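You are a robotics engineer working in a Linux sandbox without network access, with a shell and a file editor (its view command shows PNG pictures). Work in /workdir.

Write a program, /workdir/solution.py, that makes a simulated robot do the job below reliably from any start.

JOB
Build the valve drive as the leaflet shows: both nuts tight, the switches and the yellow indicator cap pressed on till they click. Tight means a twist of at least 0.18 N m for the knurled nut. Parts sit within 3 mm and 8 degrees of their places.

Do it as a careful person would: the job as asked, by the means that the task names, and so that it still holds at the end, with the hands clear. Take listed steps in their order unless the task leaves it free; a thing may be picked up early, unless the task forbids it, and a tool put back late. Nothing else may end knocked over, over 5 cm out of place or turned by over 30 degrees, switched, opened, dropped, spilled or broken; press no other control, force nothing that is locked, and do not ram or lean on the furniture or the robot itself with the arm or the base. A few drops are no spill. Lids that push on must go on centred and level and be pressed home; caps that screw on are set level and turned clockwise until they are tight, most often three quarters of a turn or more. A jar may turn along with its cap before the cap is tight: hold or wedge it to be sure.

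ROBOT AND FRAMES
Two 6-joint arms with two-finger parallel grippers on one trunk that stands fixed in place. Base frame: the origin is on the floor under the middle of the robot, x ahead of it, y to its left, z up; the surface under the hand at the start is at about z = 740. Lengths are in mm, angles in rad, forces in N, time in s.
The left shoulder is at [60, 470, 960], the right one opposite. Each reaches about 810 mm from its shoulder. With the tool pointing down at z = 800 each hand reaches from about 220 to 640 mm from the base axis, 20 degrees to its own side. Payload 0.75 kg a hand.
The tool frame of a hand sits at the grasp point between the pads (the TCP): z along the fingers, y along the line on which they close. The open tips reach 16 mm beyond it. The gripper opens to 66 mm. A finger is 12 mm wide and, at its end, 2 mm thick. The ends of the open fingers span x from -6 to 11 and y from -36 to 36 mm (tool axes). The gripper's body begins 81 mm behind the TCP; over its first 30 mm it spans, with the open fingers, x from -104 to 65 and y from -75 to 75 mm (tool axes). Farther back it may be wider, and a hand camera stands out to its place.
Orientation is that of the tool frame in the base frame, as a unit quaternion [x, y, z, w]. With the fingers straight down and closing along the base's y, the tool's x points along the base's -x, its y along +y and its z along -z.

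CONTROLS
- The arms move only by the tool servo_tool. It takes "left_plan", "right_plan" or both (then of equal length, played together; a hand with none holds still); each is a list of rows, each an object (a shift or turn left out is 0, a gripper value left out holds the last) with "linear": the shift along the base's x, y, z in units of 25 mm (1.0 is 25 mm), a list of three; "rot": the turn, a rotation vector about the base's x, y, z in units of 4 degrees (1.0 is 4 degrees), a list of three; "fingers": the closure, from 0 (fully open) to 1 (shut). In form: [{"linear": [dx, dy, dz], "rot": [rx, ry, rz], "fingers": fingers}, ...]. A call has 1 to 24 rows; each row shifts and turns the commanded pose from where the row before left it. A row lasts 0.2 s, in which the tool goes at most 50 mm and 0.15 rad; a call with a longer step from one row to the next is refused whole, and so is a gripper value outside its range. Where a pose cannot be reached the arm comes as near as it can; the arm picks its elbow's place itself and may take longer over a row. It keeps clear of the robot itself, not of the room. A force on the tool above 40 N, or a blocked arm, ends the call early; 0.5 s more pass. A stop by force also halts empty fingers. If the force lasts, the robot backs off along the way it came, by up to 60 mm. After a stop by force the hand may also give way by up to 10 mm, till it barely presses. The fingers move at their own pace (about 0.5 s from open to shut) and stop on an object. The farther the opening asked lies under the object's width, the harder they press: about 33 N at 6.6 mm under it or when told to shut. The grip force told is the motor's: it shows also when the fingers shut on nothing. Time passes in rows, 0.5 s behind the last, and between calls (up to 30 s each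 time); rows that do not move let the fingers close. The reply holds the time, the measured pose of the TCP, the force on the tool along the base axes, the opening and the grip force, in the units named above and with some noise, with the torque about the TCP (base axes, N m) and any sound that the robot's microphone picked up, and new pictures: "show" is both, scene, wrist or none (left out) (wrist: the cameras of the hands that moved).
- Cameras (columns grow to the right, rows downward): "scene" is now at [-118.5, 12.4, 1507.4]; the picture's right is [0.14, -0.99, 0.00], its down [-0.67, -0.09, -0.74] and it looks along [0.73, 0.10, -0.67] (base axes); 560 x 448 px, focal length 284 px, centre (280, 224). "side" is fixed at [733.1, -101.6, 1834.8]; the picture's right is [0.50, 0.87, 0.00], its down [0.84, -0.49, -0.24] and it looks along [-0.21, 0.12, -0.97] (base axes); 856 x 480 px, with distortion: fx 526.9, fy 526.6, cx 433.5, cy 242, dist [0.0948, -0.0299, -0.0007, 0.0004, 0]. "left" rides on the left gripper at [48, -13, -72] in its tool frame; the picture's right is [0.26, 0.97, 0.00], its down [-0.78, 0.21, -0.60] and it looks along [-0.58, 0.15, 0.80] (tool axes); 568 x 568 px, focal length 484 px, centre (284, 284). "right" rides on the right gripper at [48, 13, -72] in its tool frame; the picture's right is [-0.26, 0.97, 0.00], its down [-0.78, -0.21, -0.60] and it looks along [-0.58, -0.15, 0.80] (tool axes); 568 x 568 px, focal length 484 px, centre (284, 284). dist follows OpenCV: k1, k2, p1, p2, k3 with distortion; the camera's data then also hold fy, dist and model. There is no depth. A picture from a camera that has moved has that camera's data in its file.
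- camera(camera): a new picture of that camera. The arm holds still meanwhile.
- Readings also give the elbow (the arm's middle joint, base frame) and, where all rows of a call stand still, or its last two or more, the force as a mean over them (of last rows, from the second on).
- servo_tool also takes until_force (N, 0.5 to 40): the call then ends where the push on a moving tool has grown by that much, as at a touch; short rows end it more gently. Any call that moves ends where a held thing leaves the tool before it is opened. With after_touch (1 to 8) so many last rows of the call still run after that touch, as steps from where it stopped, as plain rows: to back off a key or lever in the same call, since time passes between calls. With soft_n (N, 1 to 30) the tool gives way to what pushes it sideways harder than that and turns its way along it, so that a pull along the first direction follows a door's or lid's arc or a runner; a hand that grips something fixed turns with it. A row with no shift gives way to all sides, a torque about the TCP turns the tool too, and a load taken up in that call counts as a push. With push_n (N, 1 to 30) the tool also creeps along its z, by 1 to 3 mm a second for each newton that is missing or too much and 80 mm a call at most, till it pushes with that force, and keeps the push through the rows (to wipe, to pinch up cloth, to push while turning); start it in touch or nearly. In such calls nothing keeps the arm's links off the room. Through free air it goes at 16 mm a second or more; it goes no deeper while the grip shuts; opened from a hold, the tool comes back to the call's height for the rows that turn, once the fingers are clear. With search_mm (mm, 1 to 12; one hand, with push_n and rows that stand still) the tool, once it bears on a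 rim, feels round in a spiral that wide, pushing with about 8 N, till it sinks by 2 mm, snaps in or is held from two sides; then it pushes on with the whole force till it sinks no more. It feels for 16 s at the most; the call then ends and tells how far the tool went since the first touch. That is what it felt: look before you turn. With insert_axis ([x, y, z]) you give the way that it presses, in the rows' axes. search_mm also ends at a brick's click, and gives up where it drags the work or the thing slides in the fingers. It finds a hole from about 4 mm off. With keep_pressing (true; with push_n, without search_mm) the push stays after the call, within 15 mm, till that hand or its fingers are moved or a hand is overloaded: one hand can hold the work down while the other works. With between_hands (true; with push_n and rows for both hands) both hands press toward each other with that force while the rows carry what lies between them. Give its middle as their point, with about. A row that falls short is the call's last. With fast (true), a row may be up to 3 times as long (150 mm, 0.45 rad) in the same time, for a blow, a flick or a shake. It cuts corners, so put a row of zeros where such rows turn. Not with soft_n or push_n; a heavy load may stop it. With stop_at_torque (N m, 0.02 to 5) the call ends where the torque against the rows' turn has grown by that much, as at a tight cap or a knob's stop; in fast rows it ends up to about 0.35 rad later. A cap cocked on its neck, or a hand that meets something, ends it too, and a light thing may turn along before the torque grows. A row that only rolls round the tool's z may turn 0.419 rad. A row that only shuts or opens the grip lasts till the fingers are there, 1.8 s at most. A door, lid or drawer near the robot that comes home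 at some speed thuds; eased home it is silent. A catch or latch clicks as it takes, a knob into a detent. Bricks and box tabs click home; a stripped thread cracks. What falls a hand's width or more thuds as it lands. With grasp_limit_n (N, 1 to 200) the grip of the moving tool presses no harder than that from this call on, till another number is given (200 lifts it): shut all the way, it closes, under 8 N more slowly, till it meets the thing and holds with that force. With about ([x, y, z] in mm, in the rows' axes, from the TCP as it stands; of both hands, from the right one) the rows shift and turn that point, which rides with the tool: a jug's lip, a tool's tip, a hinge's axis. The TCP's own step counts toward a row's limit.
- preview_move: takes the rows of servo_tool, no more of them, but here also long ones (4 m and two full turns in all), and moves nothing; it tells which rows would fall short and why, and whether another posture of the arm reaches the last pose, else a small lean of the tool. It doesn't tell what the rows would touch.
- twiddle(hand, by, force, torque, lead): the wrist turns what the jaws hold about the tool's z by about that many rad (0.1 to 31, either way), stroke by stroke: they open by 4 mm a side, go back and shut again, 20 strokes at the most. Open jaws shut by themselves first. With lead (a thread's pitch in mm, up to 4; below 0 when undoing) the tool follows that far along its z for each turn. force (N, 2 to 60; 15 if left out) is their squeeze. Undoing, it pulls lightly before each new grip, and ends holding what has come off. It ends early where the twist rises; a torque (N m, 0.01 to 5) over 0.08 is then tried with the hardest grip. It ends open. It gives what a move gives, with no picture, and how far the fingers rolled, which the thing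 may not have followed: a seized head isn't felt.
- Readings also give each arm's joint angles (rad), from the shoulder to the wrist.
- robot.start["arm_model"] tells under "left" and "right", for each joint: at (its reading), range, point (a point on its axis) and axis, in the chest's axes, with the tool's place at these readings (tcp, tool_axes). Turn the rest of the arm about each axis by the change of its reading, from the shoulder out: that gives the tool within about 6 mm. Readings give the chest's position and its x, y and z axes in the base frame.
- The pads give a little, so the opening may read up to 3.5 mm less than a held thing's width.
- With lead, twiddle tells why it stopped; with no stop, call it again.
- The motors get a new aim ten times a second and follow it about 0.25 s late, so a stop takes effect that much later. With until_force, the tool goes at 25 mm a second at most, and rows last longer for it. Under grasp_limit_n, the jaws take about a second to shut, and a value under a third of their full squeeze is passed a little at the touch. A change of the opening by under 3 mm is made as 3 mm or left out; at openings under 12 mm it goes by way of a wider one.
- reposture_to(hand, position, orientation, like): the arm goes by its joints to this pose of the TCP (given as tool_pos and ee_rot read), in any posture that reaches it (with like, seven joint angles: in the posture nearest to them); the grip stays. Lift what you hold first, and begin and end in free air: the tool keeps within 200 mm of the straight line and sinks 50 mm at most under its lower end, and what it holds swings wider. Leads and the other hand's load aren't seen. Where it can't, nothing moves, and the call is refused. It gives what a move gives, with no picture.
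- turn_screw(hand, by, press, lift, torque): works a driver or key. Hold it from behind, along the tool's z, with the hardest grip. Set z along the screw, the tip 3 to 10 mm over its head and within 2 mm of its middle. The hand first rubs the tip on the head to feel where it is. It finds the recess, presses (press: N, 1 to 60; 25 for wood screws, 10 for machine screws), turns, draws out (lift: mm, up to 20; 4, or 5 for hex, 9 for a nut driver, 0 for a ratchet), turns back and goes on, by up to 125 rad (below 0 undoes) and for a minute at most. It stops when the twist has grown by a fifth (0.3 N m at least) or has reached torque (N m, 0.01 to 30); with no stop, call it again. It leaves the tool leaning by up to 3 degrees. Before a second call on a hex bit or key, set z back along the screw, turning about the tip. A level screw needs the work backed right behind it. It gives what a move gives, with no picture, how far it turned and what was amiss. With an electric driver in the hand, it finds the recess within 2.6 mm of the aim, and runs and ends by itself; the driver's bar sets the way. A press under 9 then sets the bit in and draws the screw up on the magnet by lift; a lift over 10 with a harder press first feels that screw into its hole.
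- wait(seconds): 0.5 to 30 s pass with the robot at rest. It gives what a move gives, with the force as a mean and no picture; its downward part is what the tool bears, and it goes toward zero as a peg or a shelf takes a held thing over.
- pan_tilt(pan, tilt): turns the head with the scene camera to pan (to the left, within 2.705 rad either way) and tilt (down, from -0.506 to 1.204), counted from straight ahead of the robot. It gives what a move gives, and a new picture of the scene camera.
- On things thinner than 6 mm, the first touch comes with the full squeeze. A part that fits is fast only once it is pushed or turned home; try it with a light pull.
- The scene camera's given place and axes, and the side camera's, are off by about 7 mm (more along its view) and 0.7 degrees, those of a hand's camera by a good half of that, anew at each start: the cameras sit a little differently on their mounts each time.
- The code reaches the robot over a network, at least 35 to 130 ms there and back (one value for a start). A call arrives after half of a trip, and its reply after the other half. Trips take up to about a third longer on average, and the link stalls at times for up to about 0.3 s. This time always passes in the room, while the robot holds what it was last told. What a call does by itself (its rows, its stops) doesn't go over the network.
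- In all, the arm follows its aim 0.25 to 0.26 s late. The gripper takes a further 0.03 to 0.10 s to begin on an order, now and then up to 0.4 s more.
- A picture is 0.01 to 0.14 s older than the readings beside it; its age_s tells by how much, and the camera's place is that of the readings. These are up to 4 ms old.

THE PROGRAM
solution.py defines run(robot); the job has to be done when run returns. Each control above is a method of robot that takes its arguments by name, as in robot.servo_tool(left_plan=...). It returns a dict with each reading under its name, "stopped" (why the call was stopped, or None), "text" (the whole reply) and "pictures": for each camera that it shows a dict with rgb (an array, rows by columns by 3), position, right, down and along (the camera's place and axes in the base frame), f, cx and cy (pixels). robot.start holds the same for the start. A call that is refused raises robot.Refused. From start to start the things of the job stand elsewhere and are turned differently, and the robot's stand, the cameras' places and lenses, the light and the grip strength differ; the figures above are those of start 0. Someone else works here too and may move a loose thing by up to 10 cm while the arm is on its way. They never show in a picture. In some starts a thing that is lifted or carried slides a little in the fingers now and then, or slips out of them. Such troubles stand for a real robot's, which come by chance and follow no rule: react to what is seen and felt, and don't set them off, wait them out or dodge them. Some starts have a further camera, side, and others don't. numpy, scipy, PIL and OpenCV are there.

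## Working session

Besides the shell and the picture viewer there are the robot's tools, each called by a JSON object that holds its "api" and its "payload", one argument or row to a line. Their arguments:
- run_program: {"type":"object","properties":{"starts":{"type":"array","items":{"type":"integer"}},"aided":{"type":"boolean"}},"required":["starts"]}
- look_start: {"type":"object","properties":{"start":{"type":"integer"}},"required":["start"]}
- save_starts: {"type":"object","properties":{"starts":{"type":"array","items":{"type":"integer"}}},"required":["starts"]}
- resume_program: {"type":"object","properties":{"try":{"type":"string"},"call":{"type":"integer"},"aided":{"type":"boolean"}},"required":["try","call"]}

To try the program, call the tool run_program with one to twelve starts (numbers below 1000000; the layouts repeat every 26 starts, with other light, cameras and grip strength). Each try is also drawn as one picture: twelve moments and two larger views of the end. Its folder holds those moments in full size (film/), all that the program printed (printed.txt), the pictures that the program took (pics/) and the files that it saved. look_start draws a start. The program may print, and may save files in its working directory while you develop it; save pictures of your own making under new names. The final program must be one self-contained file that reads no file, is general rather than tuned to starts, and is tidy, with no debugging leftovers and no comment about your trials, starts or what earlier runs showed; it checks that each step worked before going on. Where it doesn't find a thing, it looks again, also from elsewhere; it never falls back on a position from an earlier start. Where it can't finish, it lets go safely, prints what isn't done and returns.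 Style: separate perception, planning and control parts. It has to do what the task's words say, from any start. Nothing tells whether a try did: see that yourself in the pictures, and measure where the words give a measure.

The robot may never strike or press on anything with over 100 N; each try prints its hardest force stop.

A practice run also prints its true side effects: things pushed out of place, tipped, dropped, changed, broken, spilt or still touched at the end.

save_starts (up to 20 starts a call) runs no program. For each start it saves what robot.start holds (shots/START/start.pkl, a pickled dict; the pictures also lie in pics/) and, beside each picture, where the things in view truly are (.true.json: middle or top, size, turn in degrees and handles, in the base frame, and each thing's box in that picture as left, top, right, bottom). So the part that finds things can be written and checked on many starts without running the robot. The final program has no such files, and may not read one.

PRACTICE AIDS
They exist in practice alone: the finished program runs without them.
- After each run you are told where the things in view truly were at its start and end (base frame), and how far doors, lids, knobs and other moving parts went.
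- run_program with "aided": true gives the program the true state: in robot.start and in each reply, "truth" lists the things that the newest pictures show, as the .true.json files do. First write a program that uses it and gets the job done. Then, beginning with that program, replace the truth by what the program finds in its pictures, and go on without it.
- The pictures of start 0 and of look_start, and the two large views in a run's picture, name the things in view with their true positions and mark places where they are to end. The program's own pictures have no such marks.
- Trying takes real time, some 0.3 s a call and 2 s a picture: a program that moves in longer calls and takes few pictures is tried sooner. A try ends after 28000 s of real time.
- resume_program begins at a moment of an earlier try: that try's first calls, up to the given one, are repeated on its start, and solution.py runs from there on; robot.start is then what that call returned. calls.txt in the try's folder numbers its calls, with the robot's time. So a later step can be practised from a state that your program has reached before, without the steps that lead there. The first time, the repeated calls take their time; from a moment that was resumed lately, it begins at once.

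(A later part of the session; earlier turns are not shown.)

```bash
cd /workdir; cat src/s40_finding.py src/s42_spotting.py
```

```text
from s38_room import *  # LINK

# =====================================================================================
# Perception: finding the furniture of the job
# =====================================================================================


def trays_in_overview(picture):
    """Rough poses of the two blue trays in the scene camera's picture, by side."""
    grid = np.stack(np.meshgrid(np.arange(picture.width), np.arange(picture.height)), -1)
    points = picture.on_level(grid, BENCH_Z + 7)
    ahead = (np.abs(points[..., 0] - 540) < 330) & (np.abs(points[..., 1]) < 750)
    blueness = np.median(picture.colour[ahead & (np.abs(points[..., 0] - 560) < 120)], 0) - picture.colour
    blue = (ahead & (blueness[..., 2] + 0.5 * blueness[..., 1] > 0.2)).astype(np.uint8)
    count, labels, stats, _ = cv2.connectedComponentsWithStats(cv2.morphologyEx(blue, cv2.MORPH_CLOSE, np.ones((3, 3))))
    trays = []
    for label in 1 + np.argsort(-stats[1:, cv2.CC_STAT_AREA])[:2]:
        centre, sides, angle = cv2.minAreaRect(points[labels == label][:, :2].astype(np.float32))
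        if min(sides) > 120:
            trays.append(pose([*centre, BENCH_Z], rot_z(wrap(angle * DEG, np.pi / 2))))
    return dict(zip(HANDS, sorted(trays, key=lambda T: -T[1, 3]))) if len(trays) == 2 else {}


def leaflet_in_overview(picture, casting):
    """The leaflet's pose, corrected by where the same picture puts the casting."""
    yaw = heading(casting[:3, 0])
    seen = sweep(picture, casting_body(), casting[:3, 3], (54, 54), 3, [yaw], 2, 1)
    drift = casting[:3, 3] - seen[0][:3, 3] if seen else np.zeros(3)
    body, fits = leaflet_body(), []
    spread = picture.spread([8, 8, 4], np.array([1, 2, 2]) * DEG)
    for T in sweep(picture, body, casting[:3, 3] + [210, 0, 0], (140, 230), 7, np.arange(-30, 31, 2.5) * DEG, 2):
        expected = inv(picture.camera) @ T
        fits.append(refine(picture, body, expected, expected, spread, (4, 3)))
    best = max(fits, key=lambda fit: fit.agreement, default=None)
    return shifted(picture.camera @ best.pose, drift) if best and best.agreement > 0.55 else None


def casting_in(picture, body, centre, rng):
    """The best fit of the casting within 130 mm of a point."""
    spread, fits = picture.spread([7, 7, 9], 2.5 * DEG), []
    for T in sweep(picture, body, centre, (130, 130), 6.5, np.arange(0, 180, 4) * DEG, 6):
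        for turn in (0, np.pi):
            fits.append(locate(picture, body, inv(picture.camera) @ T @ pose(R=rot_z(turn)), spread, rng, 2))
    return max(fits, key=lambda fit: fit.agreement * min(fit.support, 250), default=Fit(None))
from s40_finding import *  # LINK

# =====================================================================================
# Perception: finding the loose parts by colour and outline
# =====================================================================================

# Hue and its tolerance (degrees), and the ranges of saturation and log brightness, against the bench's grey.
COLOURS = {"brass": (74, 5, (0.42, 0.74), (-1.2, 0.8)), "yellow": (81, 5, (0.64, 1.5), (-1.2, 0.8)),
           "orange": (54, 9, (0.36, 1.3), (-1.3, 0.8)), "red": (28, 10, (0.45, 1.4), (-1.5, 0.5)),
           "green": (174, 12, (0.27, 0.9), (-1.6, 0.5)), "teal": (209, 11, (0.14, 0.9), (-1.4, 0.4)),
           "beige": (73, 22, (0.07, 0.22), (-0.6, 0.8)), "white": (0, 400, (-1, 0.07), (-0.3, 0.9)),
           "black": (0, 400, (-1, 0.1), (-3.0, -0.55))}
FOUND, SURE = 0.58, 0.68             # agreements from which a fit counts, and needs no second look
MAP_PITCH = 1.5          # mm per pixel of a rectified map
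SWITCH_LIES = ([pose()] + [pose([0, 8, 5.7], rot_x(np.pi / 2)), pose([0, -8, 5.7], rot_x(-np.pi / 2))]
               + [pose(R=rot_z(turn)) @ pose([-8, 0, 13.75], rot_y(np.pi / 2)) for turn in (0, np.pi)])


def bench_grey(picture):
    colours = picture.colour[::4, ::4].reshape(-1, 3)
    colours = colours[(np.abs(colours[:, 1:]) < 0.14).all(1)]
    return np.median(colours[colours[:, 0] > np.percentile(colours[:, 0], 90) - 0.4], 0)


def likeness(colours, name):
    """How well colours, taken against the bench's grey, match a named one (0 to 1)."""
    hue, tolerance, saturations, brightnesses = COLOURS[name]

    def within(value, bounds, soft):
        return np.clip(np.minimum(value - bounds[0], bounds[1] - value) / soft + 0.5, 0, 1)
    off = wrap(np.arctan2(colours[..., 2], colours[..., 1]) / DEG - hue, 360)
    return (within(off, (-tolerance, tolerance), 4) * within(colours[..., 0], brightnesses, 0.2)
            * within(np.hypot(colours[..., 1], colours[..., 2]), saturations, 0.06)).astype(np.float32)


def colour_match(picture, kind, T):
    """How well the kind's coloured marks show at pose T (camera frame), going by the worst one in view."""
    matches = []
    for name, points in kind.marks:
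        points = points[~kind.body.hides(points, inv(T)[:3, 3], -0.4)]
        seen = apply(T, points)
        seen = seen[picture.shows(seen)]
        if len(seen) >= 3:
            colours = picture.sample(picture.colour, picture.project(seen)[None])[0] - picture.grey
            matches.append(float(likeness(colours, name).mean()))
    return min(matches, default=0.5)


def fit_part(picture, kind, expected, covariance, rng, keep=2):
    """A part's fit near its expected pose (camera frame); the agreement also reflects its colours."""
    fit = locate(picture, kind.body, expected, covariance, rng, keep)
    if kind in (MOTOR, *GEARS[1:], WHEEL):      # their teeth blur, but their colours are telling
        fit.agreement **= 0.5
    fit.agreement *= min(1.0, 0.25 + 1.25 * colour_match(picture, kind, fit.pose))
    if not kind.copies:
        fit.pose = fit.pose @ pose(R=rot_z(heading(fit.pose[:3, :3].T @ expected[:3, 0])))
    return fit


class LevelMap:
    """The picture laid out flat on a level plane of the room."""

    def __init__(self, picture, z):
        self.picture, self.z = picture, z
        corners = picture.on_level([(u, v) for u in (0, picture.width) for v in (0, picture.height)], z)[:, :2]
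        below = picture.camera[:2, 3]
        self.low, high = np.maximum(corners.min(0), below - 450), np.minimum(corners.max(0), below + 450)
        xs, ys = (np.arange(a, b, MAP_PITCH) for a, b in zip(self.low, high))
        grid = np.stack(np.broadcast_arrays(xs[None], ys[:, None], z), -1)
        self.pixels = picture.project(apply(inv(picture.camera), grid)).astype(np.float32)

    def of(self, image):
        return cv2.remap(image, self.pixels[..., 0], self.pixels[..., 1], cv2.INTER_LINEAR)

    def point(self, column_row):
        return np.r_[self.low + MAP_PITCH * np.asarray(column_row, float), self.z]

    @staticmethod
    def ring_mean(image, inner, outer):
        span = np.arange(-int(outer / MAP_PITCH) - 1, int(outer / MAP_PITCH) + 2) * MAP_PITCH
        radius = np.hypot(span, span[:, None])
        kernel = ((radius >= inner) & (radius <= outer)).astype(np.float32)
        return cv2.filter2D(image, -1, kernel / kernel.sum(), borderType=cv2.BORDER_CONSTANT)


def open_bench(picture, room):
    """Mask of the pixels that show neither the fingers, the casting, the leaflet nor the far room."""
    coarse = np.stack(np.meshgrid(np.arange(2, picture.width, 4), np.arange(2, picture.height, 4)), -1)
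    points = picture.on_level(coarse.reshape(-1, 2), BENCH_Z + 1)
    free = picture.shows(apply(inv(picture.camera), points), 0) & (np.abs(points[:, 0] - 530) < 330)
    for thing in room.things():
        if thing.kind is None and thing not in room.trays.values():
            back = inv(thing.pose)
            free[free] = ~thing.body.hides(apply(back, points[free]), apply(back, picture.camera[:3, 3]), 2)
    return cv2.resize(free.reshape(coarse.shape[:2]).astype(np.float32), (picture.width, picture.height))


def face_centres(picture, kind, alike, count):
    """Points of the room at which the kind's round face stands out most."""
    height, radius, bore = kind.face
    flat = LevelMap(picture, BENCH_Z + 3 + height)
    slope = np.sqrt((picture.slope_u ** 2 + picture.slope_v ** 2).sum(-1))
    edges, alike = flat.of(slope / (slope + 1.5 * EDGE_CONTRAST)), flat.of(alike)
    merit = flat.ring_mean(alike, bore, radius)
    if kind.colour == "white":
        merit *= 1.5 * (flat.ring_mean(edges, radius, radius + 2) - flat.ring_mean(edges, radius + 5, radius + 8)
                        + flat.ring_mean(edges, 2, 7) / 2)
    else:
        merit -= 0.7 * flat.ring_mean(alike, kind.radius + 2, kind.radius + 6)
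    if bore > 4:
        merit -= 0.25 * flat.ring_mean(alike, 0, bore - 2)
    for _ in range(count):
        _, best, _, at = cv2.minMaxLoc(merit)
        if best < 0.3:
            break
        cv2.circle(merit, at, int(1.1 * kind.radius / MAP_PITCH), 0, -1)
        yield flat.point(at)


def weights_round(picture, image, centre, radii):
    """Angles round a point of the room, and the image's mean along each over these radii."""
    angles = np.arange(72) * 5 * DEG
    points = centre + np.asarray(radii)[:, None, None] * np.c_[np.cos(angles), np.sin(angles), 0 * angles]
    return angles, picture.sample(image, picture.project(apply(inv(picture.camera), points))).mean(0)


def plate_guesses(picture, alike):
    flat = LevelMap(picture, BENCH_Z + 18)
    label = cv2.morphologyEx((flat.of(alike) > 0.4).astype(np.uint8), cv2.MORPH_CLOSE, np.ones((5, 5)))
    for outline in cv2.findContours(label, cv2.RETR_EXTERNAL, cv2.CHAIN_APPROX_NONE)[0]:
        centre, sides, angle = cv2.minAreaRect(outline)
        if 38 < max(sides) * MAP_PITCH < 75 and 3 < min(sides) * MAP_PITCH < 12:
            yaw = (angle + 90 * (sides[1] > sides[0])) * DEG
            yield [pose(flat.point(centre), rot_z(yaw + turn)) @ pose([-np.mean(LABEL_X), -np.mean(LABEL_Y), -PLATE])
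                   for turn in (0, np.pi)]


def guesses(picture, room, kind, alike):
    """For each likely place of a part of this kind, the poses in which it may be lying there."""
    if kind is TOP_PLATE:
        yield from plate_guesses(picture, alike)
        return
    for centre in face_centres(picture, kind, alike, 4):
        centre = picture.on_level(picture.project(apply(inv(picture.camera), centre)), room.floor(centre) + kind.face[0])
        lies, yaw = [pose()], 0.0
        if kind in CAMS:
            angles, weights = weights_round(picture, alike, centre, (12.5, 13.5, 14.5))
            yaw = np.angle(weights ** 2 @ np.exp(1j * angles)) + np.pi / 2
        elif kind is CAP:
            angles, weights = weights_round(picture, alike, centre, (4, 6, 8))
            yaw = np.angle((1 - weights) @ np.exp(2j * angles)) / 2
        elif kind is SWITCH:
            angles, weights = weights_round(picture, alike, centre, (9, 11, 13, 15))
            lies, yaw = SWITCH_LIES, np.angle(weights @ np.exp(2j * angles)) / 2
        yield [pose(centre - kind.face[0] * Z, rot_z(yaw)) @ lie for lie in lies]


def may_be_propped(room, part):
    rim = apply(part.pose, part.corners)
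    props = [thing for thing in room.things() if thing.kind in (None, TOP_PLATE) and thing is not part]
    return any(thing.body.distance(apply(inv(thing.pose), rim)).min() < 2 for thing in props)


def levelled(part):
    """The part's pose, turned about its middle so that the face which is lowest lies flat."""
    axes = part.pose[:3, :3].T
    up = axes[np.argmax(np.abs(axes[:, 2]))]
    return turned(part.pose, shortest_turn(up * np.sign(up[2]), Z), part.middle)


def refit(picture, room, part, rng, shift=4.0, turn=5 * DEG):
    """Fit a loose part near where it is believed to be: lying flat, unless it fits clearly better tilted."""
    kind = part.kind
    yaw = turn if kind.copies else max(kind.yaw_period / 2.5, 0.01)

    def near(T, height, tilt):
        expected = inv(picture.camera) @ T
        spread = picture.spread([shift, shift, height], [tilt, tilt, yaw])
        return fit_part(picture, kind, expected, carried(spread, -expected[:3, 2] * kind.height / 2), rng)
    if kind is TOP_PLATE:
        return near(part.pose, 1 + shift, 0.7 * shift * DEG)
    flat = levelled(part)
    hover = apply(flat, part.corners)[:, 2].min() - room.floor(part.middle)
    if abs(hover) < 4.5:
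        sight = part.middle - picture.camera[:3, 3]
        fit = near(shifted(flat, -hover * sight / min(sight[2], -0.4 * norm(sight))), 0.6, 1.0 * DEG)
    if abs(hover) >= 4.5 or fit.agreement < 0.8:
        free = near(flat, 2.5, 1.0 * DEG)
        fit = free if abs(hover) >= 4.5 or free.agreement > fit.agreement + 0.05 else fit
    if norm(gap(levelled(part), part.pose)[3:]) > 3 * DEG or may_be_propped(room, part):
        tilted = near(part.pose, 4, 12 * DEG)
        fit = tilted if tilted.agreement > fit.agreement + 0.04 else fit
    return fit


def spot_parts(picture, room, kinds, rng):
    """Add the parts of these kinds that the picture shows to the room, or improve those known already."""
    free, colours = open_bench(picture, room), picture.colour - picture.grey
    for kind in kinds:
        for poses in guesses(picture, room, kind, likeness(colours, kind.colour) * free):
            shift, turn = (7, 3 * DEG) if kind is TOP_PLATE else (2.5, 12 * DEG)
            trials = [Thing(kind.body, T, kind) for T in poses]
            fit = max((refit(picture, room, trial, rng, shift, turn) for trial in trials), key=lambda fit: fit.agreement)
            whole = picture.shows(apply(fit.pose, trials[0].corners)).mean()
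            if fit.agreement > FOUND and whole > 0.6:
                room.note(Thing(kind.body, picture.camera @ fit.pose, kind, fit.agreement * (0.5 + whole / 2)))
```

```bash
cd /workdir; cat src/s45_planning.py
```

```text
from s42_spotting import *  # LINK

# =====================================================================================
# Planning: grasps, chains of regrasps, routes and viewpoints
# =====================================================================================

PICK_GAP, RELEASE_GAP, STROKE_GAP = 4.5, 3.0, 5.0        # between an opened finger and the part
LOOK_BACK = 42.0                         # from a grasp to the pose that looks at it
REGRASP = 3.0                            # cost of one more move, in units of strain


class Grasps:
    """All grasps of a kind of part: tool poses in its frame, by grasp and by symmetric copy."""

    def __init__(self, kind):
        count = kind.copies or 36
        copies = np.array([pose(R=rot_z(2 * np.pi * i / count)) for i in range(count)])
        leans = range(-100, 101, 5) if kind is SWITCH else range(-32, 57, 4)
        _, body_points = gripper_points("left", 0)
        rows = []
        for azimuths, width, points in kind.holds:
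            for azimuth, lean, (rank, point) in itertools.product(azimuths, leans, enumerate(points)):
                R = tool_axes(azimuth * DEG, lean * DEG)
                T = pose(point + 5 * abs(np.sin(lean * DEG)) * Z - R @ TIP, R)
                if kind.body.distance(apply(T, body_points)).min() > 8:
                    rows.append((copies @ T, width, (lean / 35) ** 2 + 0.5 * rank))
        self.poses, self.widths, self.costs = map(np.array, zip(*rows))


grasps_of = functools.lru_cache(None)(Grasps)


def backed_off(tools, distance=LOOK_BACK):
    """Tool poses moved away from a part, half upward and half backward."""
    way = Z - tools[..., :3, 2]
    tools = tools.copy()
    tools[..., :3, 3] += distance * way / np.maximum(np.linalg.norm(way, axis=-1, keepdims=True), 1e-6)
    return tools


def centred(in_hand, planned):
    """Where closing fingers bring a part: the grasp's errors across the fingers are squeezed out."""
    error = gap(in_hand, planned)
    centre = apply(in_hand, apply(inv(planned), TIP))
    T = turned(in_hand, -error[3:] * [1, 0, 1], centre)
    return shifted(T, -centre[1] * Y)


def spread_out(tools, points):
    return points @ np.swapaxes(tools[..., :3, :3], -1, -2) + tools[..., None, :3, 3]


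class Transfer:
    """One hand takes the part with a grasp and sets it down, on its seat or on the bench."""

    def __init__(self, hand, width, grasp, goal, seated):
        self.hand, self.width, self.grasp, self.goal, self.seated = hand, width, grasp, goal, seated


class Planner:
    def __init__(self, room):
        self.room = room
        self.shunned = []                # (hand, tool pose) at which something has gone wrong

    def strain(self, hand, tools, lenient=False):
        cost = strain(hand, tools, self.room.calibration.offsets(hand), 1.15 if lenient else 1.0)
        for T in (T for shunned_hand, T in self.shunned if shunned_hand == hand):
            near = np.linalg.norm(tools[..., :3, 3] - T[:3, 3], axis=-1) < 12
            cost = cost + 2.0 * (near & ((tools[..., :3, :3] * T[:3, :3]).sum((-1, -2)) > 1 + 2 * np.cos(20 * DEG)))
        return cost

    def crowding(self, hand, tools, width, finger_gap, without, lenient=False):
        """Cost of how near the gripper comes to other things at each of these poses, shut and opened."""
        fingers = np.vstack([gripper_points(hand, width + 2 * gap)[0][:60] for gap in (0, finger_gap)]
                            + [gripper_points(hand, width + 2 * finger_gap)[0][60:]])
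        by_fingers = self.room.clearance(spread_out(tools, fingers), without).min(-1)
        by_body = self.room.clearance(spread_out(tools, gripper_points(hand, width)[1]), without).min(-1)
        cost = (np.maximum(5 - by_fingers, 0) / 2.2) ** 2 + (np.maximum(18 - by_body, 0) / 7) ** 2
        return np.where((by_fingers > 0.6 - lenient) & (by_body > 6 - 2 * lenient), cost, np.inf)

    def efforts(self, hand, part, T, finger_gap=None):
        """Cost of each grasp on the part at pose T; without a finger gap, other things are ignored."""
        grasps = grasps_of(part.kind)
        tools = T @ grasps.poses
        cost = self.strain(hand, tools) + 0.3 * self.strain(hand, backed_off(tools))
        lowest = spread_out(tools, np.array([(64, 0, -71), (-108, 0, -99), (34, 75, -80), (34, -75, -80)]))
        lowest = lowest[..., 2].min(-1) - BENCH_Z - TRAY_FLOOR
        tips = spread_out(tools, TIP + np.array([(-5, 0, 0), (5, 0, 0)]))[..., 2].min(-1)
        cost += (np.maximum(20 - lowest, 0) / 8) ** 2
        cost[(lowest < 7) | (tips < self.room.floor(T[:3, 3]) + 0.5) | (tools[..., 2, 2] > -0.45)] = np.inf
        if finger_gap is not None:
            for width in np.unique(grasps.widths):
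                chosen = np.isfinite(cost) & (grasps.widths == width)[:, None]
                cost[chosen] += self.crowding(hand, tools[chosen], width, finger_gap, part)
        return cost

    def resting_poses(self, part):
        """Poses in which the part could be set down among the trays and the casting; the plate may span rims."""
        room, kind, spans = self.room, part.kind, part.kind is TOP_PLATE
        known = [*room.trays.values(), Thing(room.assembly, room.calibration.casting())]
        outline = ConvexHull(np.vstack([apply(thing.pose, thing.corners)[:, :2] for thing in known]))

        def beyond(points):
            return (points[..., :2] @ outline.equations[:, :2].T + outline.equations[:, 2]).max(-1)

        def free(points):
            if not spans:
                return room.clearance(points, part)
            lifted = points + (BENCH_Z + TRAY_RIM + 9 - points[..., 2:]) * Z
            return np.minimum(room.clearance(points, part, *room.trays.values()), 3.3 * room.clearance(lifted, part) - 12)
        grid = lattice(*(np.arange(a, b, 14) for a, b in zip(outline.min_bound, outline.max_bound)), [BENCH_Z])
        grid = grid[beyond(grid) < -6]
        room_left = free(np.stack([grid + z * Z for z in (7, 20, 35)])).min(0)
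        reach = np.array([np.linalg.norm(grid[:, :2] - SHOULDER[hand][:2], axis=1) for hand in HANDS])
        merit = room_left - np.maximum(reach.max(0) - 600, 0) / 10 - np.maximum(reach.min(0) - 480, 0) / 10
        merit[room_left < min(kind.radius + 7, 15 if spans else FAR)] = -np.inf
        faces = SWITCH_LIES[:2] if kind is SWITCH else [pose()]
        yaws = np.arange(0, 2 * np.pi, np.pi / 6) if kind.copies else [0.0]
        footprint = lattice(np.linspace(-110, 110, 23), (-26, -13, 0, 13, 26), [0]) if spans else part.corners
        poses = []
        while len(poses) < 12 * len(yaws) * len(faces) and np.isfinite(merit.max()):
            spot = grid[np.argmax(merit)]
            merit[np.linalg.norm(grid - spot, axis=1) < 55] = -np.inf
            candidates = np.array([pose(spot, rot_z(yaw)) @ face for yaw in yaws for face in faces])
            for T in candidates:
                T[2, 3] += room.support(apply(T, footprint)) - BENCH_Z
            points = spread_out(candidates, footprint)
            poses += list(candidates[(beyond(points).max(1) < 70) & (free(points).min(-1) > 7)])
        return poses

    def transfer(self, part, seat, hands=HANDS, direct=True):
        """The first move of the cheapest chain that brings the part to its seat, or None."""
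        poses, exact = [part.pose, seat], {}
        best = self._chain(part, poses, hands, exact, direct)
        if best is None or best[0] > 2 * REGRASP:
            poses += self.resting_poses(part)
            best = self._chain(part, poses, hands, exact, direct)
        if best is None:
            return None
        _, (_, there, hand, index) = best
        grasps = grasps_of(part.kind)
        take, leave = (grasps.poses[index, np.argmin(exact[i, hand][index])] for i in (0, there))
        return Transfer(hand, grasps.widths[index], take, poses[there] @ leave @ inv(take), there == 1)

    def _chain(self, part, poses, hands, exact, direct):
        """Cheapest way of up to three moves from pose 0 to pose 1; collisions are tested only as needed."""
        costs = grasps_of(part.kind).costs
        table = np.array([[(exact[i, hand] if (i, hand) in exact else self.efforts(hand, part, T)).min(1)
                           for hand in hands] for i, T in enumerate(poses)], np.float32) + costs.astype(np.float32) / 2
        table[1] += costs / 2
        table = table.reshape(len(poses), -1)
        moves = np.array([(table + row).min(1) for row in table]) + REGRASP
        while True:
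            np.fill_diagonal(moves, np.inf)
            moves[0, 1] = moves[0, 1] if direct else np.inf
            onward = np.minimum(moves[:, 1], (moves + moves[:, 1]).min(1))
            onward[:2] = np.inf, 0
            first = int(np.argmin(moves[0] + onward))
            total = moves[0, first] + onward[first]
            if not np.isfinite(total):
                return None
            chain = [0, first]
            if first != 1:
                chain += [1] if moves[first, 1] <= onward[first] else [int(np.argmin(moves[first] + moves[:, 1])), 1]
            legs = [(a, b, *divmod(int(np.argmin(table[a] + table[b])), len(costs))) for a, b in zip(chain, chain[1:])]
            untested = {(i, h) for a, b, h, _ in legs for i in (a, b) if (i, hands[h]) not in exact}
            if not untested:
                a, b, h, index = legs[0]
                return total, (a, b, hands[h], index)
            for i, h in untested:
                exact[i, hands[h]] = self.efforts(hands[h], part, poses[i], RELEASE_GAP if i == 1 else PICK_GAP)
                table[i, h * len(costs):(h + 1) * len(costs)] = exact[i, hands[h]].min(1) + costs / (1 + (i != 1))
                moves[i] = moves[:, i] = (table + table[i]).min(1) + REGRASP

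    def can_grip(self, hand, tool, width, finger_gap, part):
        crowding = self.crowding(hand, tool[None], width, finger_gap, part, True)[0]
        return bool(np.isfinite(self.strain(hand, tool, True) + crowding))

    def placement(self, hand, part, in_hand, width, goals, finger_gap):
        """Of these poses for a held part and their symmetric copies, the easiest one, or None."""
        copies = part.kind.copies or 72
        goals = np.array([goal @ pose(R=rot_z(2 * np.pi * i / copies)) for goal in goals for i in range(copies)])
        tools = goals @ inv(in_hand)
        cost = self.strain(hand, tools, True) + 0.3 * self.strain(hand, backed_off(tools), True)
        cost[tools[:, 2, 2] > -0.35] = np.inf
        easiest = [i for i in np.argsort(cost)[:150] if np.isfinite(cost[i])]
        if not easiest:
            return None
        cost = cost[easiest] + self.crowding(hand, tools[easiest], width, finger_gap, part, True)
        return goals[easiest[np.argmin(cost)]] if np.isfinite(cost.min()) else None

    def stroke(self, nut, place):
        """The hand, the grasp and the clockwise angle of the best stroke for screwing a nut down, or None."""
        count, best = 120, (0.0, None)
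        for hand, lean in itertools.product(HANDS, range(0, 69, 4)):
            R = tool_axes(0, lean * DEG)
            grasp = pose((4.5 + 7.5 * np.sin(lean * DEG)) * Z - R @ TIP, R)
            grasps = np.array([pose(R=rot_z(-2 * np.pi * i / count)) for i in range(count)]) @ grasp
            cost = self.strain(hand, place @ grasps)
            easy = cost < 2.2
            if easy.sum() * (1 - lean / 130) <= best[0]:
                continue
            cost[easy] += self.crowding(hand, place @ grasps[easy], NUT_WIDTH, STROKE_GAP, nut)
            for first in np.flatnonzero(cost < 2.6):
                run = np.roll(cost, -first)[:count * 5 // 6]
                length = int(np.argmax(np.r_[run > 2.6, True]))
                merit = (length - 1) * (1 - lean / 130) / (1 + 0.3 * run[:length].mean())
                if length > 4 and merit > best[0]:
                    best = merit, (hand, grasps[first], 2 * np.pi * (length - 1) / count)
        return best[1]

    def pressing(self, part):
        """The hand, its pose in the part's frame and its lowest point, to press a part home from above; or None."""
        height, opening, azimuths = PRESSED[part.kind]
        options = []
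        for hand, (rank, azimuth), lean in itertools.product(HANDS, enumerate(azimuths), range(-24, 49, 8)):
            R, point = tool_axes(azimuth * DEG, lean * DEG), TIP + 4.5 * np.sign(lean) * X
            T = pose(height * Z - R @ point, R)
            cost = self.strain(hand, part.pose @ T) + 0.3 * self.strain(hand, backed_off(part.pose @ T))
            if np.isfinite(cost):
                cost += self.crowding(hand, (part.pose @ T)[None], opening, 0, part)[0]
                options.append((cost + (lean / 25) ** 2 + 0.15 * rank * (part.kind is SWITCH), (hand, T, point)))
        cost, best = min(options, key=lambda option: option[0], default=(np.inf, None))
        return best if np.isfinite(cost) else None

    def lookout(self, hand, tool, opening):
        """A free pose behind a grasp from which to look at it, and the widest free opening there."""
        for distance, wide in itertools.product((LOOK_BACK, 58, 75), (FULL_OPENING, opening)):
            T = backed_off(tool, distance)
            skin = apply(T, np.vstack(gripper_points(hand, round(wide))))
            if np.isfinite(self.strain(hand, T)) and self.room.clearance(skin).min() > 9:
                return T, wide
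        return backed_off(tool), opening

    def viewpoint(self, hand, target, distance, lean=-10 * DEG, turn=0.0, lowest=BENCH_Z + 90):
        """A free tool pose whose camera sees the target past the fingertips, as near as may be to the wish."""
        mount = nominal_mount(hand)[:3, 3]
        aim = mount + distance * unit(np.array([-0.41, -mount[1] / 110, 0.91]))
        wishes = sorted(itertools.product(range(9), (0, -1, 1, -2, 2, -3, 3)), key=lambda w: w[0] + 1.3 * abs(w[1]))
        axes = [tool_axes(bearing(hand, target) + turn + 0.3 * b, lean + 0.13 * a) for a, b in wishes]
        tools = np.array([pose(target - R @ aim, R) for R in axes])
        points = np.vstack(gripper_points(hand, FULL_OPENING))
        for T in tools[self.strain(hand, tools) < 0.8]:
            skin = apply(T, points)
            if skin[:, 2].min() > lowest and self.room.clearance(skin).min() > 20:
                return T
        return None

    def route(self, hand, start, goal, points, without):
        """Joint angles of a way on which these points of the tool pass over everything, or None."""
        offsets = self.room.calibration.offsets(hand)

        def lowest_clearance(a, b):
            count = int(np.abs(b - a).max() / 0.03) + 2
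            skin = spread_out(np.array([forward(hand, q + offsets) for q in np.linspace(a, b, count)]), points)
            return np.minimum(self.room.clearance(skin, without), skin[..., 2] - BENCH_Z - TRAY_FLOOR).min(1)

        def raised(q, height):
            T = forward(hand, q + offsets)
            wrist = wrist_of(hand, T)
            lift = (height - apply(T, TIP)[2]) / norm(wrist[:2])
            return inverse(hand, shifted(T, rot(unit(np.cross(wrist, Z)) * lift) @ wrist - wrist)) - offsets
        straight = lowest_clearance(start, goal)
        if straight.min() >= min(22, straight[0] - 1, straight[-1] - 1) and np.median(straight) >= 22:
            return [goal]
        top = max(apply(forward(hand, q + offsets), TIP)[2] for q in (start, goal))
        for lift in (0, 20, 40, 65, 95, 130, 170):
            a, b = raised(start, top + lift), raised(goal, top + lift)
            if lowest_clearance(a, b).min() >= 22:
                return [a, b, goal]
        return None
```

```bash
cd /workdir; cat src/s50_arm.py src/s55_eyes.py
```

```text
from s45_planning import *  # LINK

# =====================================================================================
# Control: one arm, moved in spite of its friction and sag
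# =====================================================================================

ROW_TURN = 0.14          # the most that a plain row turns the tool


def log(*a):  # LINK
    pass  # LINK


class Setback(Exception):
    """A move did not go as planned, and its step has to be taken up anew."""


class Arm:
    """Turns true poses into servo rows, and learns how far each joint lags its command."""

    def __init__(self, robot, hand, planner):
        self.robot, self.hand, self.planner = robot, hand, planner
        self.room, self.calibration = planner.room, planner.room.calibration
        self.other = None
        self.bias = np.zeros((2, 6))               # what lag_of misses, for falling and for rising angles
        self.held, self.width = None, 0.0
        self.gripped = self.in_hand = None         # its pose in the tool frame, as gripped and as last seen
        self.stopped, self.clicked = None, False
        self.read(robot.start)
        self.anchor()

    def read(self, reply):
        hand = self.hand
        reading = pose(reply[hand + "_tool_pos"], Rotation.from_quat(reply[hand + "_ee_rot"]).as_matrix())
        self.joints = inverse(hand, reading)
        self.opening = float(reply[hand + "_gripper_width"])
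        self.force = np.array(reply[hand + "_force"], float)
        self.torque = np.array(reply[hand + "_wrist_torque"], float)

    def anchor(self):
        """The robot has set the commanded pose itself, to about where the arm is."""
        self.command, self.synced = forward(self.hand, self.joints + self.lead(self.joints, 0)), False

    def take(self, reply):
        self.stopped = reply["stopped"]
        self.clicked |= any(sound in str(reply.get("heard")) for sound in ("snap", "click"))
        for arm in (self, self.other):
            arm.read(reply)
            if self.stopped:
                arm.anchor()
        part = self.held
        if part:
            part.pose = self.tool @ self.in_hand
            if self.opening < self.width - 5:
                self.held = None
                self.room.lose(part)
                raise Setback("the %s slipped out of the fingers" % part.kind.name)

    @property
    def tool(self):
        return self.calibration.tool(self.hand, self.joints)

    def joints_for(self, T):
        return inverse(self.hand, T) - self.calibration.offsets(self.hand)

    def sync(self):
        """Make the command known again after the robot has changed it. Only in free air."""
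        if self.synced:
            return
        goal = forward(self.hand, self.joints + self.lead(self.joints, 0))
        try:
            reply = self.robot.reposture_to(hand=self.hand, position=goal[:3, 3].tolist(),
                                            orientation=Rotation.from_matrix(goal[:3, :3]).as_quat().tolist(),
                                            like=np.insert(self.joints, 2, 0.0).tolist())
        except self.robot.Refused:
            log("sync refused")  # LINK
            return
        self.command, self.synced = goal, True
        self.other.anchor()
        self.take(reply)

    def play(self, commands, opening=None, **options):
        """Send one row for each commanded pose; False if the robot stopped early."""
        for first in range(0, len(commands), 24):
            rows = []
            for command in commands[first:first + 24]:
                step = gap(command, self.command)
                rows.append({"linear": (step[:3] / 25).tolist(), "rot": (step[3:] / (4 * DEG)).tolist()})
                self.command = command
            if opening is not None and first == 0:
                rows[0]["fingers"] = float(np.clip(1 - opening / FULL_OPENING, 0, 1))
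            try:
                self.take(self.robot.servo_tool(**{self.hand + "_plan": rows}, **options))
            except self.robot.Refused as refusal:
                self.anchor()
                raise Setback("the robot refused a move: %s" % refusal) from None
            if self.stopped:
                return False
        return True

    def grip(self, opening):
        return self.play([self.command], opening)

    def spaced(self, joint_path, stride, swing=ROW_TURN):
        """Commanded poses along a path of commanded joint angles, at most a stride and a swing apart."""
        fine = [self.command]
        joint_path = [inverse(self.hand, self.command)] + list(joint_path)
        for a, b in zip(joint_path, joint_path[1:]):
            count = int(np.abs(b - a).max() / 0.02) + 1
            fine += [forward(self.hand, a + (b - a) * (i + 1) / count) for i in range(count)]
        steps = np.array([gap(b, a) for a, b in zip(fine, fine[1:])])
        way = np.r_[0, np.cumsum(np.maximum(np.linalg.norm(steps[:, :3], axis=1) / stride,
                                            np.linalg.norm(steps[:, 3:], axis=1) / swing) + 1e-9)]
        commands = []
        for mark in np.linspace(0, way[-1], int(way[-1]) + 2)[1:]:
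            i = min(np.searchsorted(way, mark) - 1, len(steps) - 1)
            commands.append(nudged(fine[i], steps[i] * (mark - way[i]) / (way[i + 1] - way[i])))
        return commands

    def lead(self, joints, sense):
        """Command minus angle of joints that are moving in this sense (-1 to 1)."""
        sag, friction = lag_of(joints)
        return sag + self.bias.mean(0) + sense * (friction + (self.bias[1] - self.bias[0]) / 2)

    def leaning(self):
        """In which sense the command is now drawing each joint, as a share of its friction."""
        sag, friction = lag_of(self.joints)
        return (inverse(self.hand, self.command) - self.joints - sag - self.bias.mean(0)) / friction

    def led(self, joint_path):
        """The commands that take the joints along the path, each led by its lag; and how each moved last."""
        resting = np.clip(self.leaning(), -0.8, 0.8)
        reached, commands, sense = self.joints.copy(), [], np.zeros(6)
        for joints in joint_path:
            sense = np.where(np.abs(joints - reached) > 1e-3, np.sign(joints - reached), sense)
            moving = (np.abs(joints - reached) > 1e-3) | ((joints - reached) * sense > 0)
            reached = np.where(moving, joints, reached)
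            commands.append(reached + self.lead(reached, np.where(sense != 0, sense, resting)))
        return commands, sense

    def follow(self, joint_path, stride=45.0, opening=None, free=True, swing=ROW_TURN, rest=0, **options):
        """Move through joint angles. In free air, the error at the end teaches the lag."""
        before = self.joints
        commands, sense = self.led(joint_path)
        commands = self.spaced(commands, stride, swing)
        last = gap(commands[-1], ([self.command] + commands)[-2])
        rest = max(rest, int(np.searchsorted([5, 14, 25], max(norm(last[:3]), 200 * norm(last[3:])))))
        if swing > ROW_TURN:
            options["fast"] = True
        if not self.play(commands + commands[-1:] * rest, opening, **options):
            return False
        if free:
            short = sense * (joint_path[-1] - self.joints) > 0
            slid = short | (sense * (self.joints - before) > 2e-3) | ((sense != 0) & (len(joint_path) > 1))
            surprise = slid * (inverse(self.hand, self.command) - self.joints - self.lead(self.joints, sense))
            shares = 0.65 + 0.35 * np.outer([-1, 1], sense)
            self.bias = 0.98 * self.bias + 0.3 * shares * np.clip(surprise, -0.008, 0.008)
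            if np.abs(surprise[:5]).max() > 0.028:
                log("surprise", surprise * 1e3)  # LINK
                self.synced = False
        return True

    def push(self, force, point, at=None, stride=8.0):
        """Press a point of the tool against what it touches (at this tool pose), with a force in the room's axes."""
        joints = self.joints if at is None else self.joints_for(at)
        T, J = forward(self.hand, joints + self.calibration.offsets(self.hand), True)
        give = J.T @ np.r_[force, np.cross(T[:3, :3] @ point, force)] / STIFFNESS
        goal = joints + give + self.lead(joints, np.clip(give / lag_of(joints)[1] * 3, -1, 1))
        commands = self.spaced([goal], stride)
        return self.play(commands + commands[-1:])

    def straight(self, goal):
        """Joint angles along the straight way to a pose."""
        start = self.tool
        step = gap(goal, start)
        count = int(max(norm(step[:3]) / 8, norm(step[3:]) / 0.08)) + 1
        return [self.joints_for(nudged(start, step * (i + 1) / count)) for i in range(count)]

    def move(self, goal, stride=25.0, opening=None, free=True):
        return self.follow(self.straight(goal), stride, opening, free)

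    def skin(self, opening):
        """Points on the gripper and on what it holds (tool frame)."""
        points = list(gripper_points(self.hand, round(opening)))
        if self.held:
            points.append(apply(self.in_hand, np.vstack([self.held.corners, self.held.body.points[::3]])))
        return np.vstack(points)

    def travel(self, goal, opening=None):
        """Go to a pose over everything that is in the way."""
        for _ in range(2):
            self.sync()
            skin = self.skin(max(self.opening, opening or 0))
            path = self.planner.route(self.hand, self.joints, self.joints_for(goal), skin, self.held)
            if path is None:
                raise Setback("no free way for the %s hand" % self.hand)
            if not self.follow(path, opening=opening):
                raise Setback("the %s hand was stopped on its way" % self.hand)
            if self.synced:
                break

    def settle(self, goal, point=TIP, side=0.7, height=1.5, turn=1.0 * DEG, tries=2):
        """Bring a point of the tool onto its place under goal, by the joints that stick least."""
        scale = 1 / np.array([side, side, height, turn, turn, turn])
        for attempt in range(tries + 1):
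            T, J = forward(self.hand, self.joints + self.calibration.offsets(self.hand), True)
            J[:3] -= skew(T[:3, :3] @ point) @ J[3:]
            error = np.r_[apply(goal, point) - apply(T, point), gap(goal, T)[3:]] * scale
            if max(norm(error[:2]), abs(error[2]), norm(error[3:])) < 1:
                return True
            if attempt == tries:
                return False
            lead = self.leaning()
            options = []
            for used in ([0, 3, 4, 5], [0, 2, 3, 4, 5], [0, 1, 3, 4, 5], [0, 1, 2, 3, 4, 5]):
                A = J[:, used] * scale[:, None]
                change = np.zeros(6)
                change[used] = np.linalg.solve(A.T @ A + np.eye(len(used)) / 0.05 ** 2, A.T @ error)
                reversals = (change * lead < 0) @ [0, 0.9, 0.35, 0, 0, 0]
                options.append((norm(error - (J @ change) * scale) + reversals + 0.1 * len(used), change))
            if not self.follow([self.joints + min(options, key=lambda option: option[0])[1]]):
                return False

    def picture(self):
        """A new picture of this hand's camera, placed by the calibration."""
        picture = Picture(self.robot.camera(camera=self.hand)["pictures"][self.hand])
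        self.joints = inverse(self.hand, picture.reading @ inv(nominal_mount(self.hand)))
        picture.hand, picture.joints = self.hand, self.joints
        self.calibration.drift(self.hand, self.joints)
        mount = self.calibration.mount(self.hand)
        picture.camera = self.tool @ mount
        picture.blockers.append((finger_solids(self.opening), inv(mount), 0.6))
        return picture


def both_arms(robot, planner):
    left, right = (Arm(robot, hand, planner) for hand in HANDS)
    left.other, right.other = right, left
    return {"left": left, "right": right}
from s50_arm import *  # LINK

# =====================================================================================
# Control: looking round
# =====================================================================================

SCAN_PATTERN = ((0, 0), (0, -120), (0, 120), (-95, 100), (-95, -100), (95, 0), (95, 130), (95, -130), (0, 240), (-170, 0))
PARKED = {hand: pose([300, -480 * SIDE[hand], 1010], tool_axes(0)) for hand in HANDS}


class Eyes:
    """Takes the hands' cameras to where they are needed and keeps the room up to date."""

    def __init__(self, robot, arms, planner):
        self.robot, self.arms, self.planner = robot, arms, planner
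        self.room, self.calibration = planner.room, planner.room.calibration
        self.rng = np.random.default_rng(0)
        self.greys = {hand: [] for hand in HANDS}

    def use(self, hand):
        """This hand's arm, with the other one out of its way."""
        for other in self.arms.values():
            if other.hand != hand:
                self.park(other)
        return self.arms[hand]

    def park(self, arm):
        if norm(arm.tool[:3, 3] - PARKED[arm.hand][:3, 3]) > 60:
            arm.travel(PARKED[arm.hand])

    def snap(self, arm):
        picture = arm.picture()
        greys = self.greys[arm.hand]
        if len(greys) < 5:
            greys.append(bench_grey(picture))
        picture.grey = np.median(greys, 0)
        return picture

    def around(self, picture, subject=None):
        """The picture with everything but the subject (by default the casting) known to be in front."""
        back = inv(picture.camera)
        others = [thing for thing in self.room.things()
                  if thing is not subject and (subject or thing.body is not self.room.assembly)]
        return picture.screened(picture.blockers + [(thing.body, back @ thing.pose, -0.4) for thing in others
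                                                    if norm(thing.pose[:3, 3] - picture.camera[:3, 3]) < 450])

    def view(self, hand, target, distance, **wishes):
        """A picture of a point with open fingers, or None if the hand cannot get one."""
        T = self.planner.viewpoint(hand, np.asarray(target, float), distance, **wishes)
        if T is None:
            return None
        arm = self.use(hand)
        arm.travel(T, FULL_OPENING)
        return self.snap(arm)

    def learn_fingers(self, picture):
        arm = self.arms[picture.hand]
        expected = inv(self.calibration.mount(arm.hand))
        spread = carried(spread_of(3.5, 0.35 * DEG), expected[:3, 3])
        fit = locate(picture.screened([]), fingers_body(arm.opening), expected, spread, self.rng)
        if fit.agreement > 0.55:
            self.calibration.saw_fingers(arm.hand, fit)
        return fit.agreement > 0.55

    def learn_casting(self, picture):
        """Fit the casting in a picture and correct the calibration by it."""
        expected, covariance = self.calibration.expect(picture.hand, picture.joints)
        fit = locate(self.around(picture), self.room.assembly, expected, 1.5 * covariance, self.rng)
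        good = fit.agreement > 0.55 and fit.support > 40
        log("casting", good, fit.agreement, fit.support, (picture.camera[:3, :3] @ gap(fit.pose, expected).reshape(2, 3).T).T.ravel() * [1, 1, 1, 57, 57, 57])  # LINK
        if good:
            self.calibration.saw_casting(picture.hand, picture.joints, fit)
            picture.camera = self.calibration.camera(picture.hand, picture.joints)
        return good

    def overview(self, attempt):
        pan, tilt = ((0.0, 0.75), (0.15, 0.68), (-0.15, 0.82))[attempt]
        return Picture(self.robot.pan_tilt(pan=pan, tilt=tilt)["pictures"]["scene"])

    def find_casting(self, guess):
        for aside in (0, 110, -110):
            centre = guess + aside * Y
            for hand in sorted(HANDS, key=lambda hand: SIDE[hand] * centre[1]):
                picture = self.view(hand, centre, 330, lean=0.0, lowest=BENCH_Z + 150)
                fit = casting_in(picture, self.room.assembly, centre, self.rng) if picture else Fit(None)
                if fit.agreement > 0.65 and fit.support > 130:
                    self.calibration.set_casting(picture.camera @ fit.pose)
                    self.calibration.saw_casting(hand, picture.joints, fit)
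                    self.room.casting_found = True
                    return hand
        raise Setback("the casting was not found")

    def calibrate(self, hand):
        """Look at the casting from several sides, which shows the zero errors of the joints."""
        centre, seen = self.calibration.casting()[:3, 3] + 40 * Z, 0
        for lean, turn, distance in ((0, 0, 300), (40, 25, 220), (15, -30, 220), (25, 0, 260), (10, 35, 260)):
            if seen < 3:
                picture = self.view(hand, centre, distance, lean=lean * DEG, turn=SIDE[hand] * turn * DEG,
                                    lowest=BENCH_Z + 125)
                seen += bool(picture and self.learn_casting(picture))

    def learn_tray(self, picture, tray, shift):
        spread = picture.spread([shift, shift, 2.5], np.array([0.5, 0.5, shift / 3]) * DEG)
        fit = locate(self.around(picture, tray), tray.body, inv(picture.camera) @ tray.pose, spread, self.rng, 2)
        if fit.agreement > 0.6 and fit.support > 25:
            T = picture.camera @ fit.pose
            tray.pose, tray.quality = pose([*T[:2, 3], BENCH_Z], rot_z(heading(T[:3, 0]))), fit.agreement

    def survey(self):
        """Find the furniture of the job and calibrate both hands."""
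        room = self.room
        for arm in self.arms.values():
            self.park(arm)
        for attempt in range(3):
            overview = self.overview(attempt)
            trays = trays_in_overview(overview)
            if trays:
                break
        else:
            raise Setback("the trays were not found")
        room.trays = {side: Thing(tray_body(side), pose(T[:3, 3])) for side, T in trays.items()}
        for arm in self.arms.values():
            if not self.learn_fingers(arm.picture()):
                picture = self.view(arm.hand, trays[arm.hand][:3, 3], 330, lowest=BENCH_Z + 150)
                if not (picture and self.learn_fingers(picture)):
                    raise Setback("the %s camera does not show its fingers" % arm.hand)
        first = self.find_casting((trays["left"][:3, 3] + trays["right"][:3, 3]) / 2 - 20 * X)
        casting = self.calibration.casting()
        leaflet = leaflet_in_overview(overview, casting)
        room.leaflet = Thing(leaflet_body(), pose(casting[:3, 3] + 175 * X) if leaflet is None else leaflet)
        for hand in sorted(HANDS, key=lambda hand: hand != first):
            self.calibrate(hand)
            self.scan(hand, [kind for kind in KINDS if kind.side == hand], room.trays[hand].pose[:3, 3], 3, 6)

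    def wanting(self, kinds):
        return [kind for kind in kinds
                if self.room.missing(kind) > 0 or any(part.quality < SURE for part in self.room.of_kind(kind))]

    def scan(self, side, kinds, centre, fewest, most, turn=0.0):
        """Look at the bench round a point till the parts of these kinds are found."""
        tray, taken = self.room.trays[side], 0
        for dx, dy in SCAN_PATTERN:
            if taken >= most or (taken >= fewest and not self.wanting(kinds)):
                break
            target = np.r_[centre[:2], BENCH_Z] + [dx, -SIDE[side] * dy, 0]
            hand = min(HANDS, key=lambda hand: norm(target - SHOULDER[hand]) - 80 * (hand == side))
            picture = self.view(hand, target, 310, turn=turn)
            if picture:
                taken += 1
                self.learn_tray(picture, tray, 4 if tray.quality else 12)
                spot_parts(picture, self.room, kinds if taken <= fewest else self.wanting(kinds), self.rng)

    def find(self, kind):
        """Look for a part: where it was last, then round its tray, the casting and the other tray."""
        room, last_seen = self.room, self.room.lost.pop(kind, None)
        places = [(kind.side, room.trays[kind.side].pose[:3, 3], 10, 0.0),
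                  (kind.side, self.calibration.casting()[:3, 3], 5, 0.0),
                  *((side, tray.pose[:3, 3], 5, 0.0) for side, tray in room.trays.items() if side != kind.side),
                  (kind.side, room.trays[kind.side].pose[:3, 3], 10, 35 * DEG * SIDE[kind.side])]
        if last_seen is not None:
            places.insert(0, (min(HANDS, key=lambda side: norm(room.trays[side].pose[:3, 3] - last_seen)), last_seen, 5, 0.0))
        wanted = len(room.of_kind(kind)) + (room.missing(kind) > 0)
        for side, centre, most, turn in places:
            if len(room.of_kind(kind)) < wanted:
                self.scan(side, [kind], centre, 1, most, turn)
        return len(room.of_kind(kind)) >= wanted

    def inspect(self, arm, part):
        """Take a close look at a loose part and its neighbours; False if it is not there."""
        room, picture = self.room, self.snap(arm)
        middle = part.middle
        for tray in room.trays.values():
            if norm(tray.pose[:3, 3] - middle) < 220:
                self.learn_tray(picture, tray, 3)
        for other in sorted(room.parts, key=lambda other: other is not part):
            if other is part or norm(other.middle - middle) < 80 + other.kind.radius:
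                view = self.around(picture, other)
                whole = view.shows(apply(inv(picture.camera) @ other.pose, other.corners + 2 * Z)).mean()
                fit = refit(view, room, other, self.rng) if other is part or whole > 0.6 else None
                if fit and fit.agreement > FOUND:
                    other.pose, other.quality = picture.camera @ fit.pose, max(fit.agreement, other.quality)
                elif other is part or (fit and whole > 0.9 and fit.agreement < 0.35):
                    room.lose(other)
        nearby = [kind for kind in KINDS if room.missing(kind) > 0]
        spot_parts(picture, room, nearby, self.rng)
        return part in room.parts

    def check_hold(self, arm, picture):
        """Measure how the held part sits between the fingers; False if it is not seen there."""
        kind, mount = arm.held.kind, self.calibration.mount(arm.hand)
        view, best = picture.screened(picture.blockers[:1]), Fit(None)
        for start, shift, swing in ((arm.gripped, 1.2, 1.5), (arm.in_hand, 4.0, 5.0), (arm.in_hand, 7.0, 20.0)):
            spread = spread_of([shift, 0.3 * shift, shift], np.array([0.7 * shift, swing, 0.8 * shift]) * DEG)
            spread = carried(spread, start[:3, 3] - TIP)
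            spread[3:, 3:] += np.outer(start[:3, 2], start[:3, 2]) * (0 if kind.copies else kind.yaw_period / 2.5) ** 2
            fit = fit_part(view, kind, inv(mount) @ start, rotated(spread, mount[:3, :3].T), self.rng, 3)
            best = fit if fit.agreement > best.agreement + 0.07 else best
            if best.agreement > 0.85 - 0.03 * shift:
                break
        log("in hand", best.agreement, None if best.pose is None else gap(mount @ best.pose, arm.gripped) * [1, 1, 1, 57, 57, 57], arm.opening)  # LINK
        if best.agreement > 0.5:
            arm.in_hand = mount @ best.pose
            arm.held.pose = arm.tool @ arm.in_hand
            if norm(gap(arm.in_hand, arm.gripped) * [1, 1, 1, 40, 40, 40]) > 3:
                arm.gripped = arm.in_hand
        return best.agreement > 0.5

    def seen_on_casting(self, picture, part, expected):
        """Fit the casting, and a part that was left on it at the expected pose (casting's frame)."""
        kind, best = part.kind, Fit(None)
        part.pose = self.calibration.casting() @ expected
        self.learn_casting(picture)
        part.pose = self.calibration.casting() @ expected
        view = self.around(picture, part)
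        for shift, height, tilt, yaw in ((0.5, 0.7, 0.6, 4), (0.6, 7, 1, 10), (3, 8, 6, 10)):
            yaw = yaw * DEG if kind.copies else max(kind.yaw_period / 2.5, 0.01)
            spread = picture.spread([shift, shift, height], [tilt * DEG, tilt * DEG, yaw])
            fit = fit_part(view, kind, inv(picture.camera) @ part.pose, spread, self.rng, 3)
            best = fit if fit.agreement > best.agreement + 0.06 else best
            if best.agreement > 0.8:
                break
        log("seen", best.agreement, None if best.pose is None else gap(self.room.on_casting(picture.camera @ best.pose), expected) * [1, 1, 1, 57, 57, 57])  # LINK
        if best.agreement > 0.5:
            part.pose = picture.camera @ best.pose
        return best.agreement > 0.5

    def check_on_casting(self, part, expected):
        """Look at a part that was left on the casting, if need be from elsewhere; it is lost if it does not show."""
        for arm in self.arms.values():
            if norm(apply(arm.tool, TIP) - part.middle) < 90 and self.seen_on_casting(self.snap(arm), part, expected):
                return
        for hand, turn in itertools.product(HANDS, (25, -25)):
            picture = self.view(hand, part.middle, 190, lean=10 * DEG, turn=turn * DEG, lowest=BENCH_Z + 110)
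            if picture and self.seen_on_casting(picture, part, expected):
                return
        self.room.lose(part)
```

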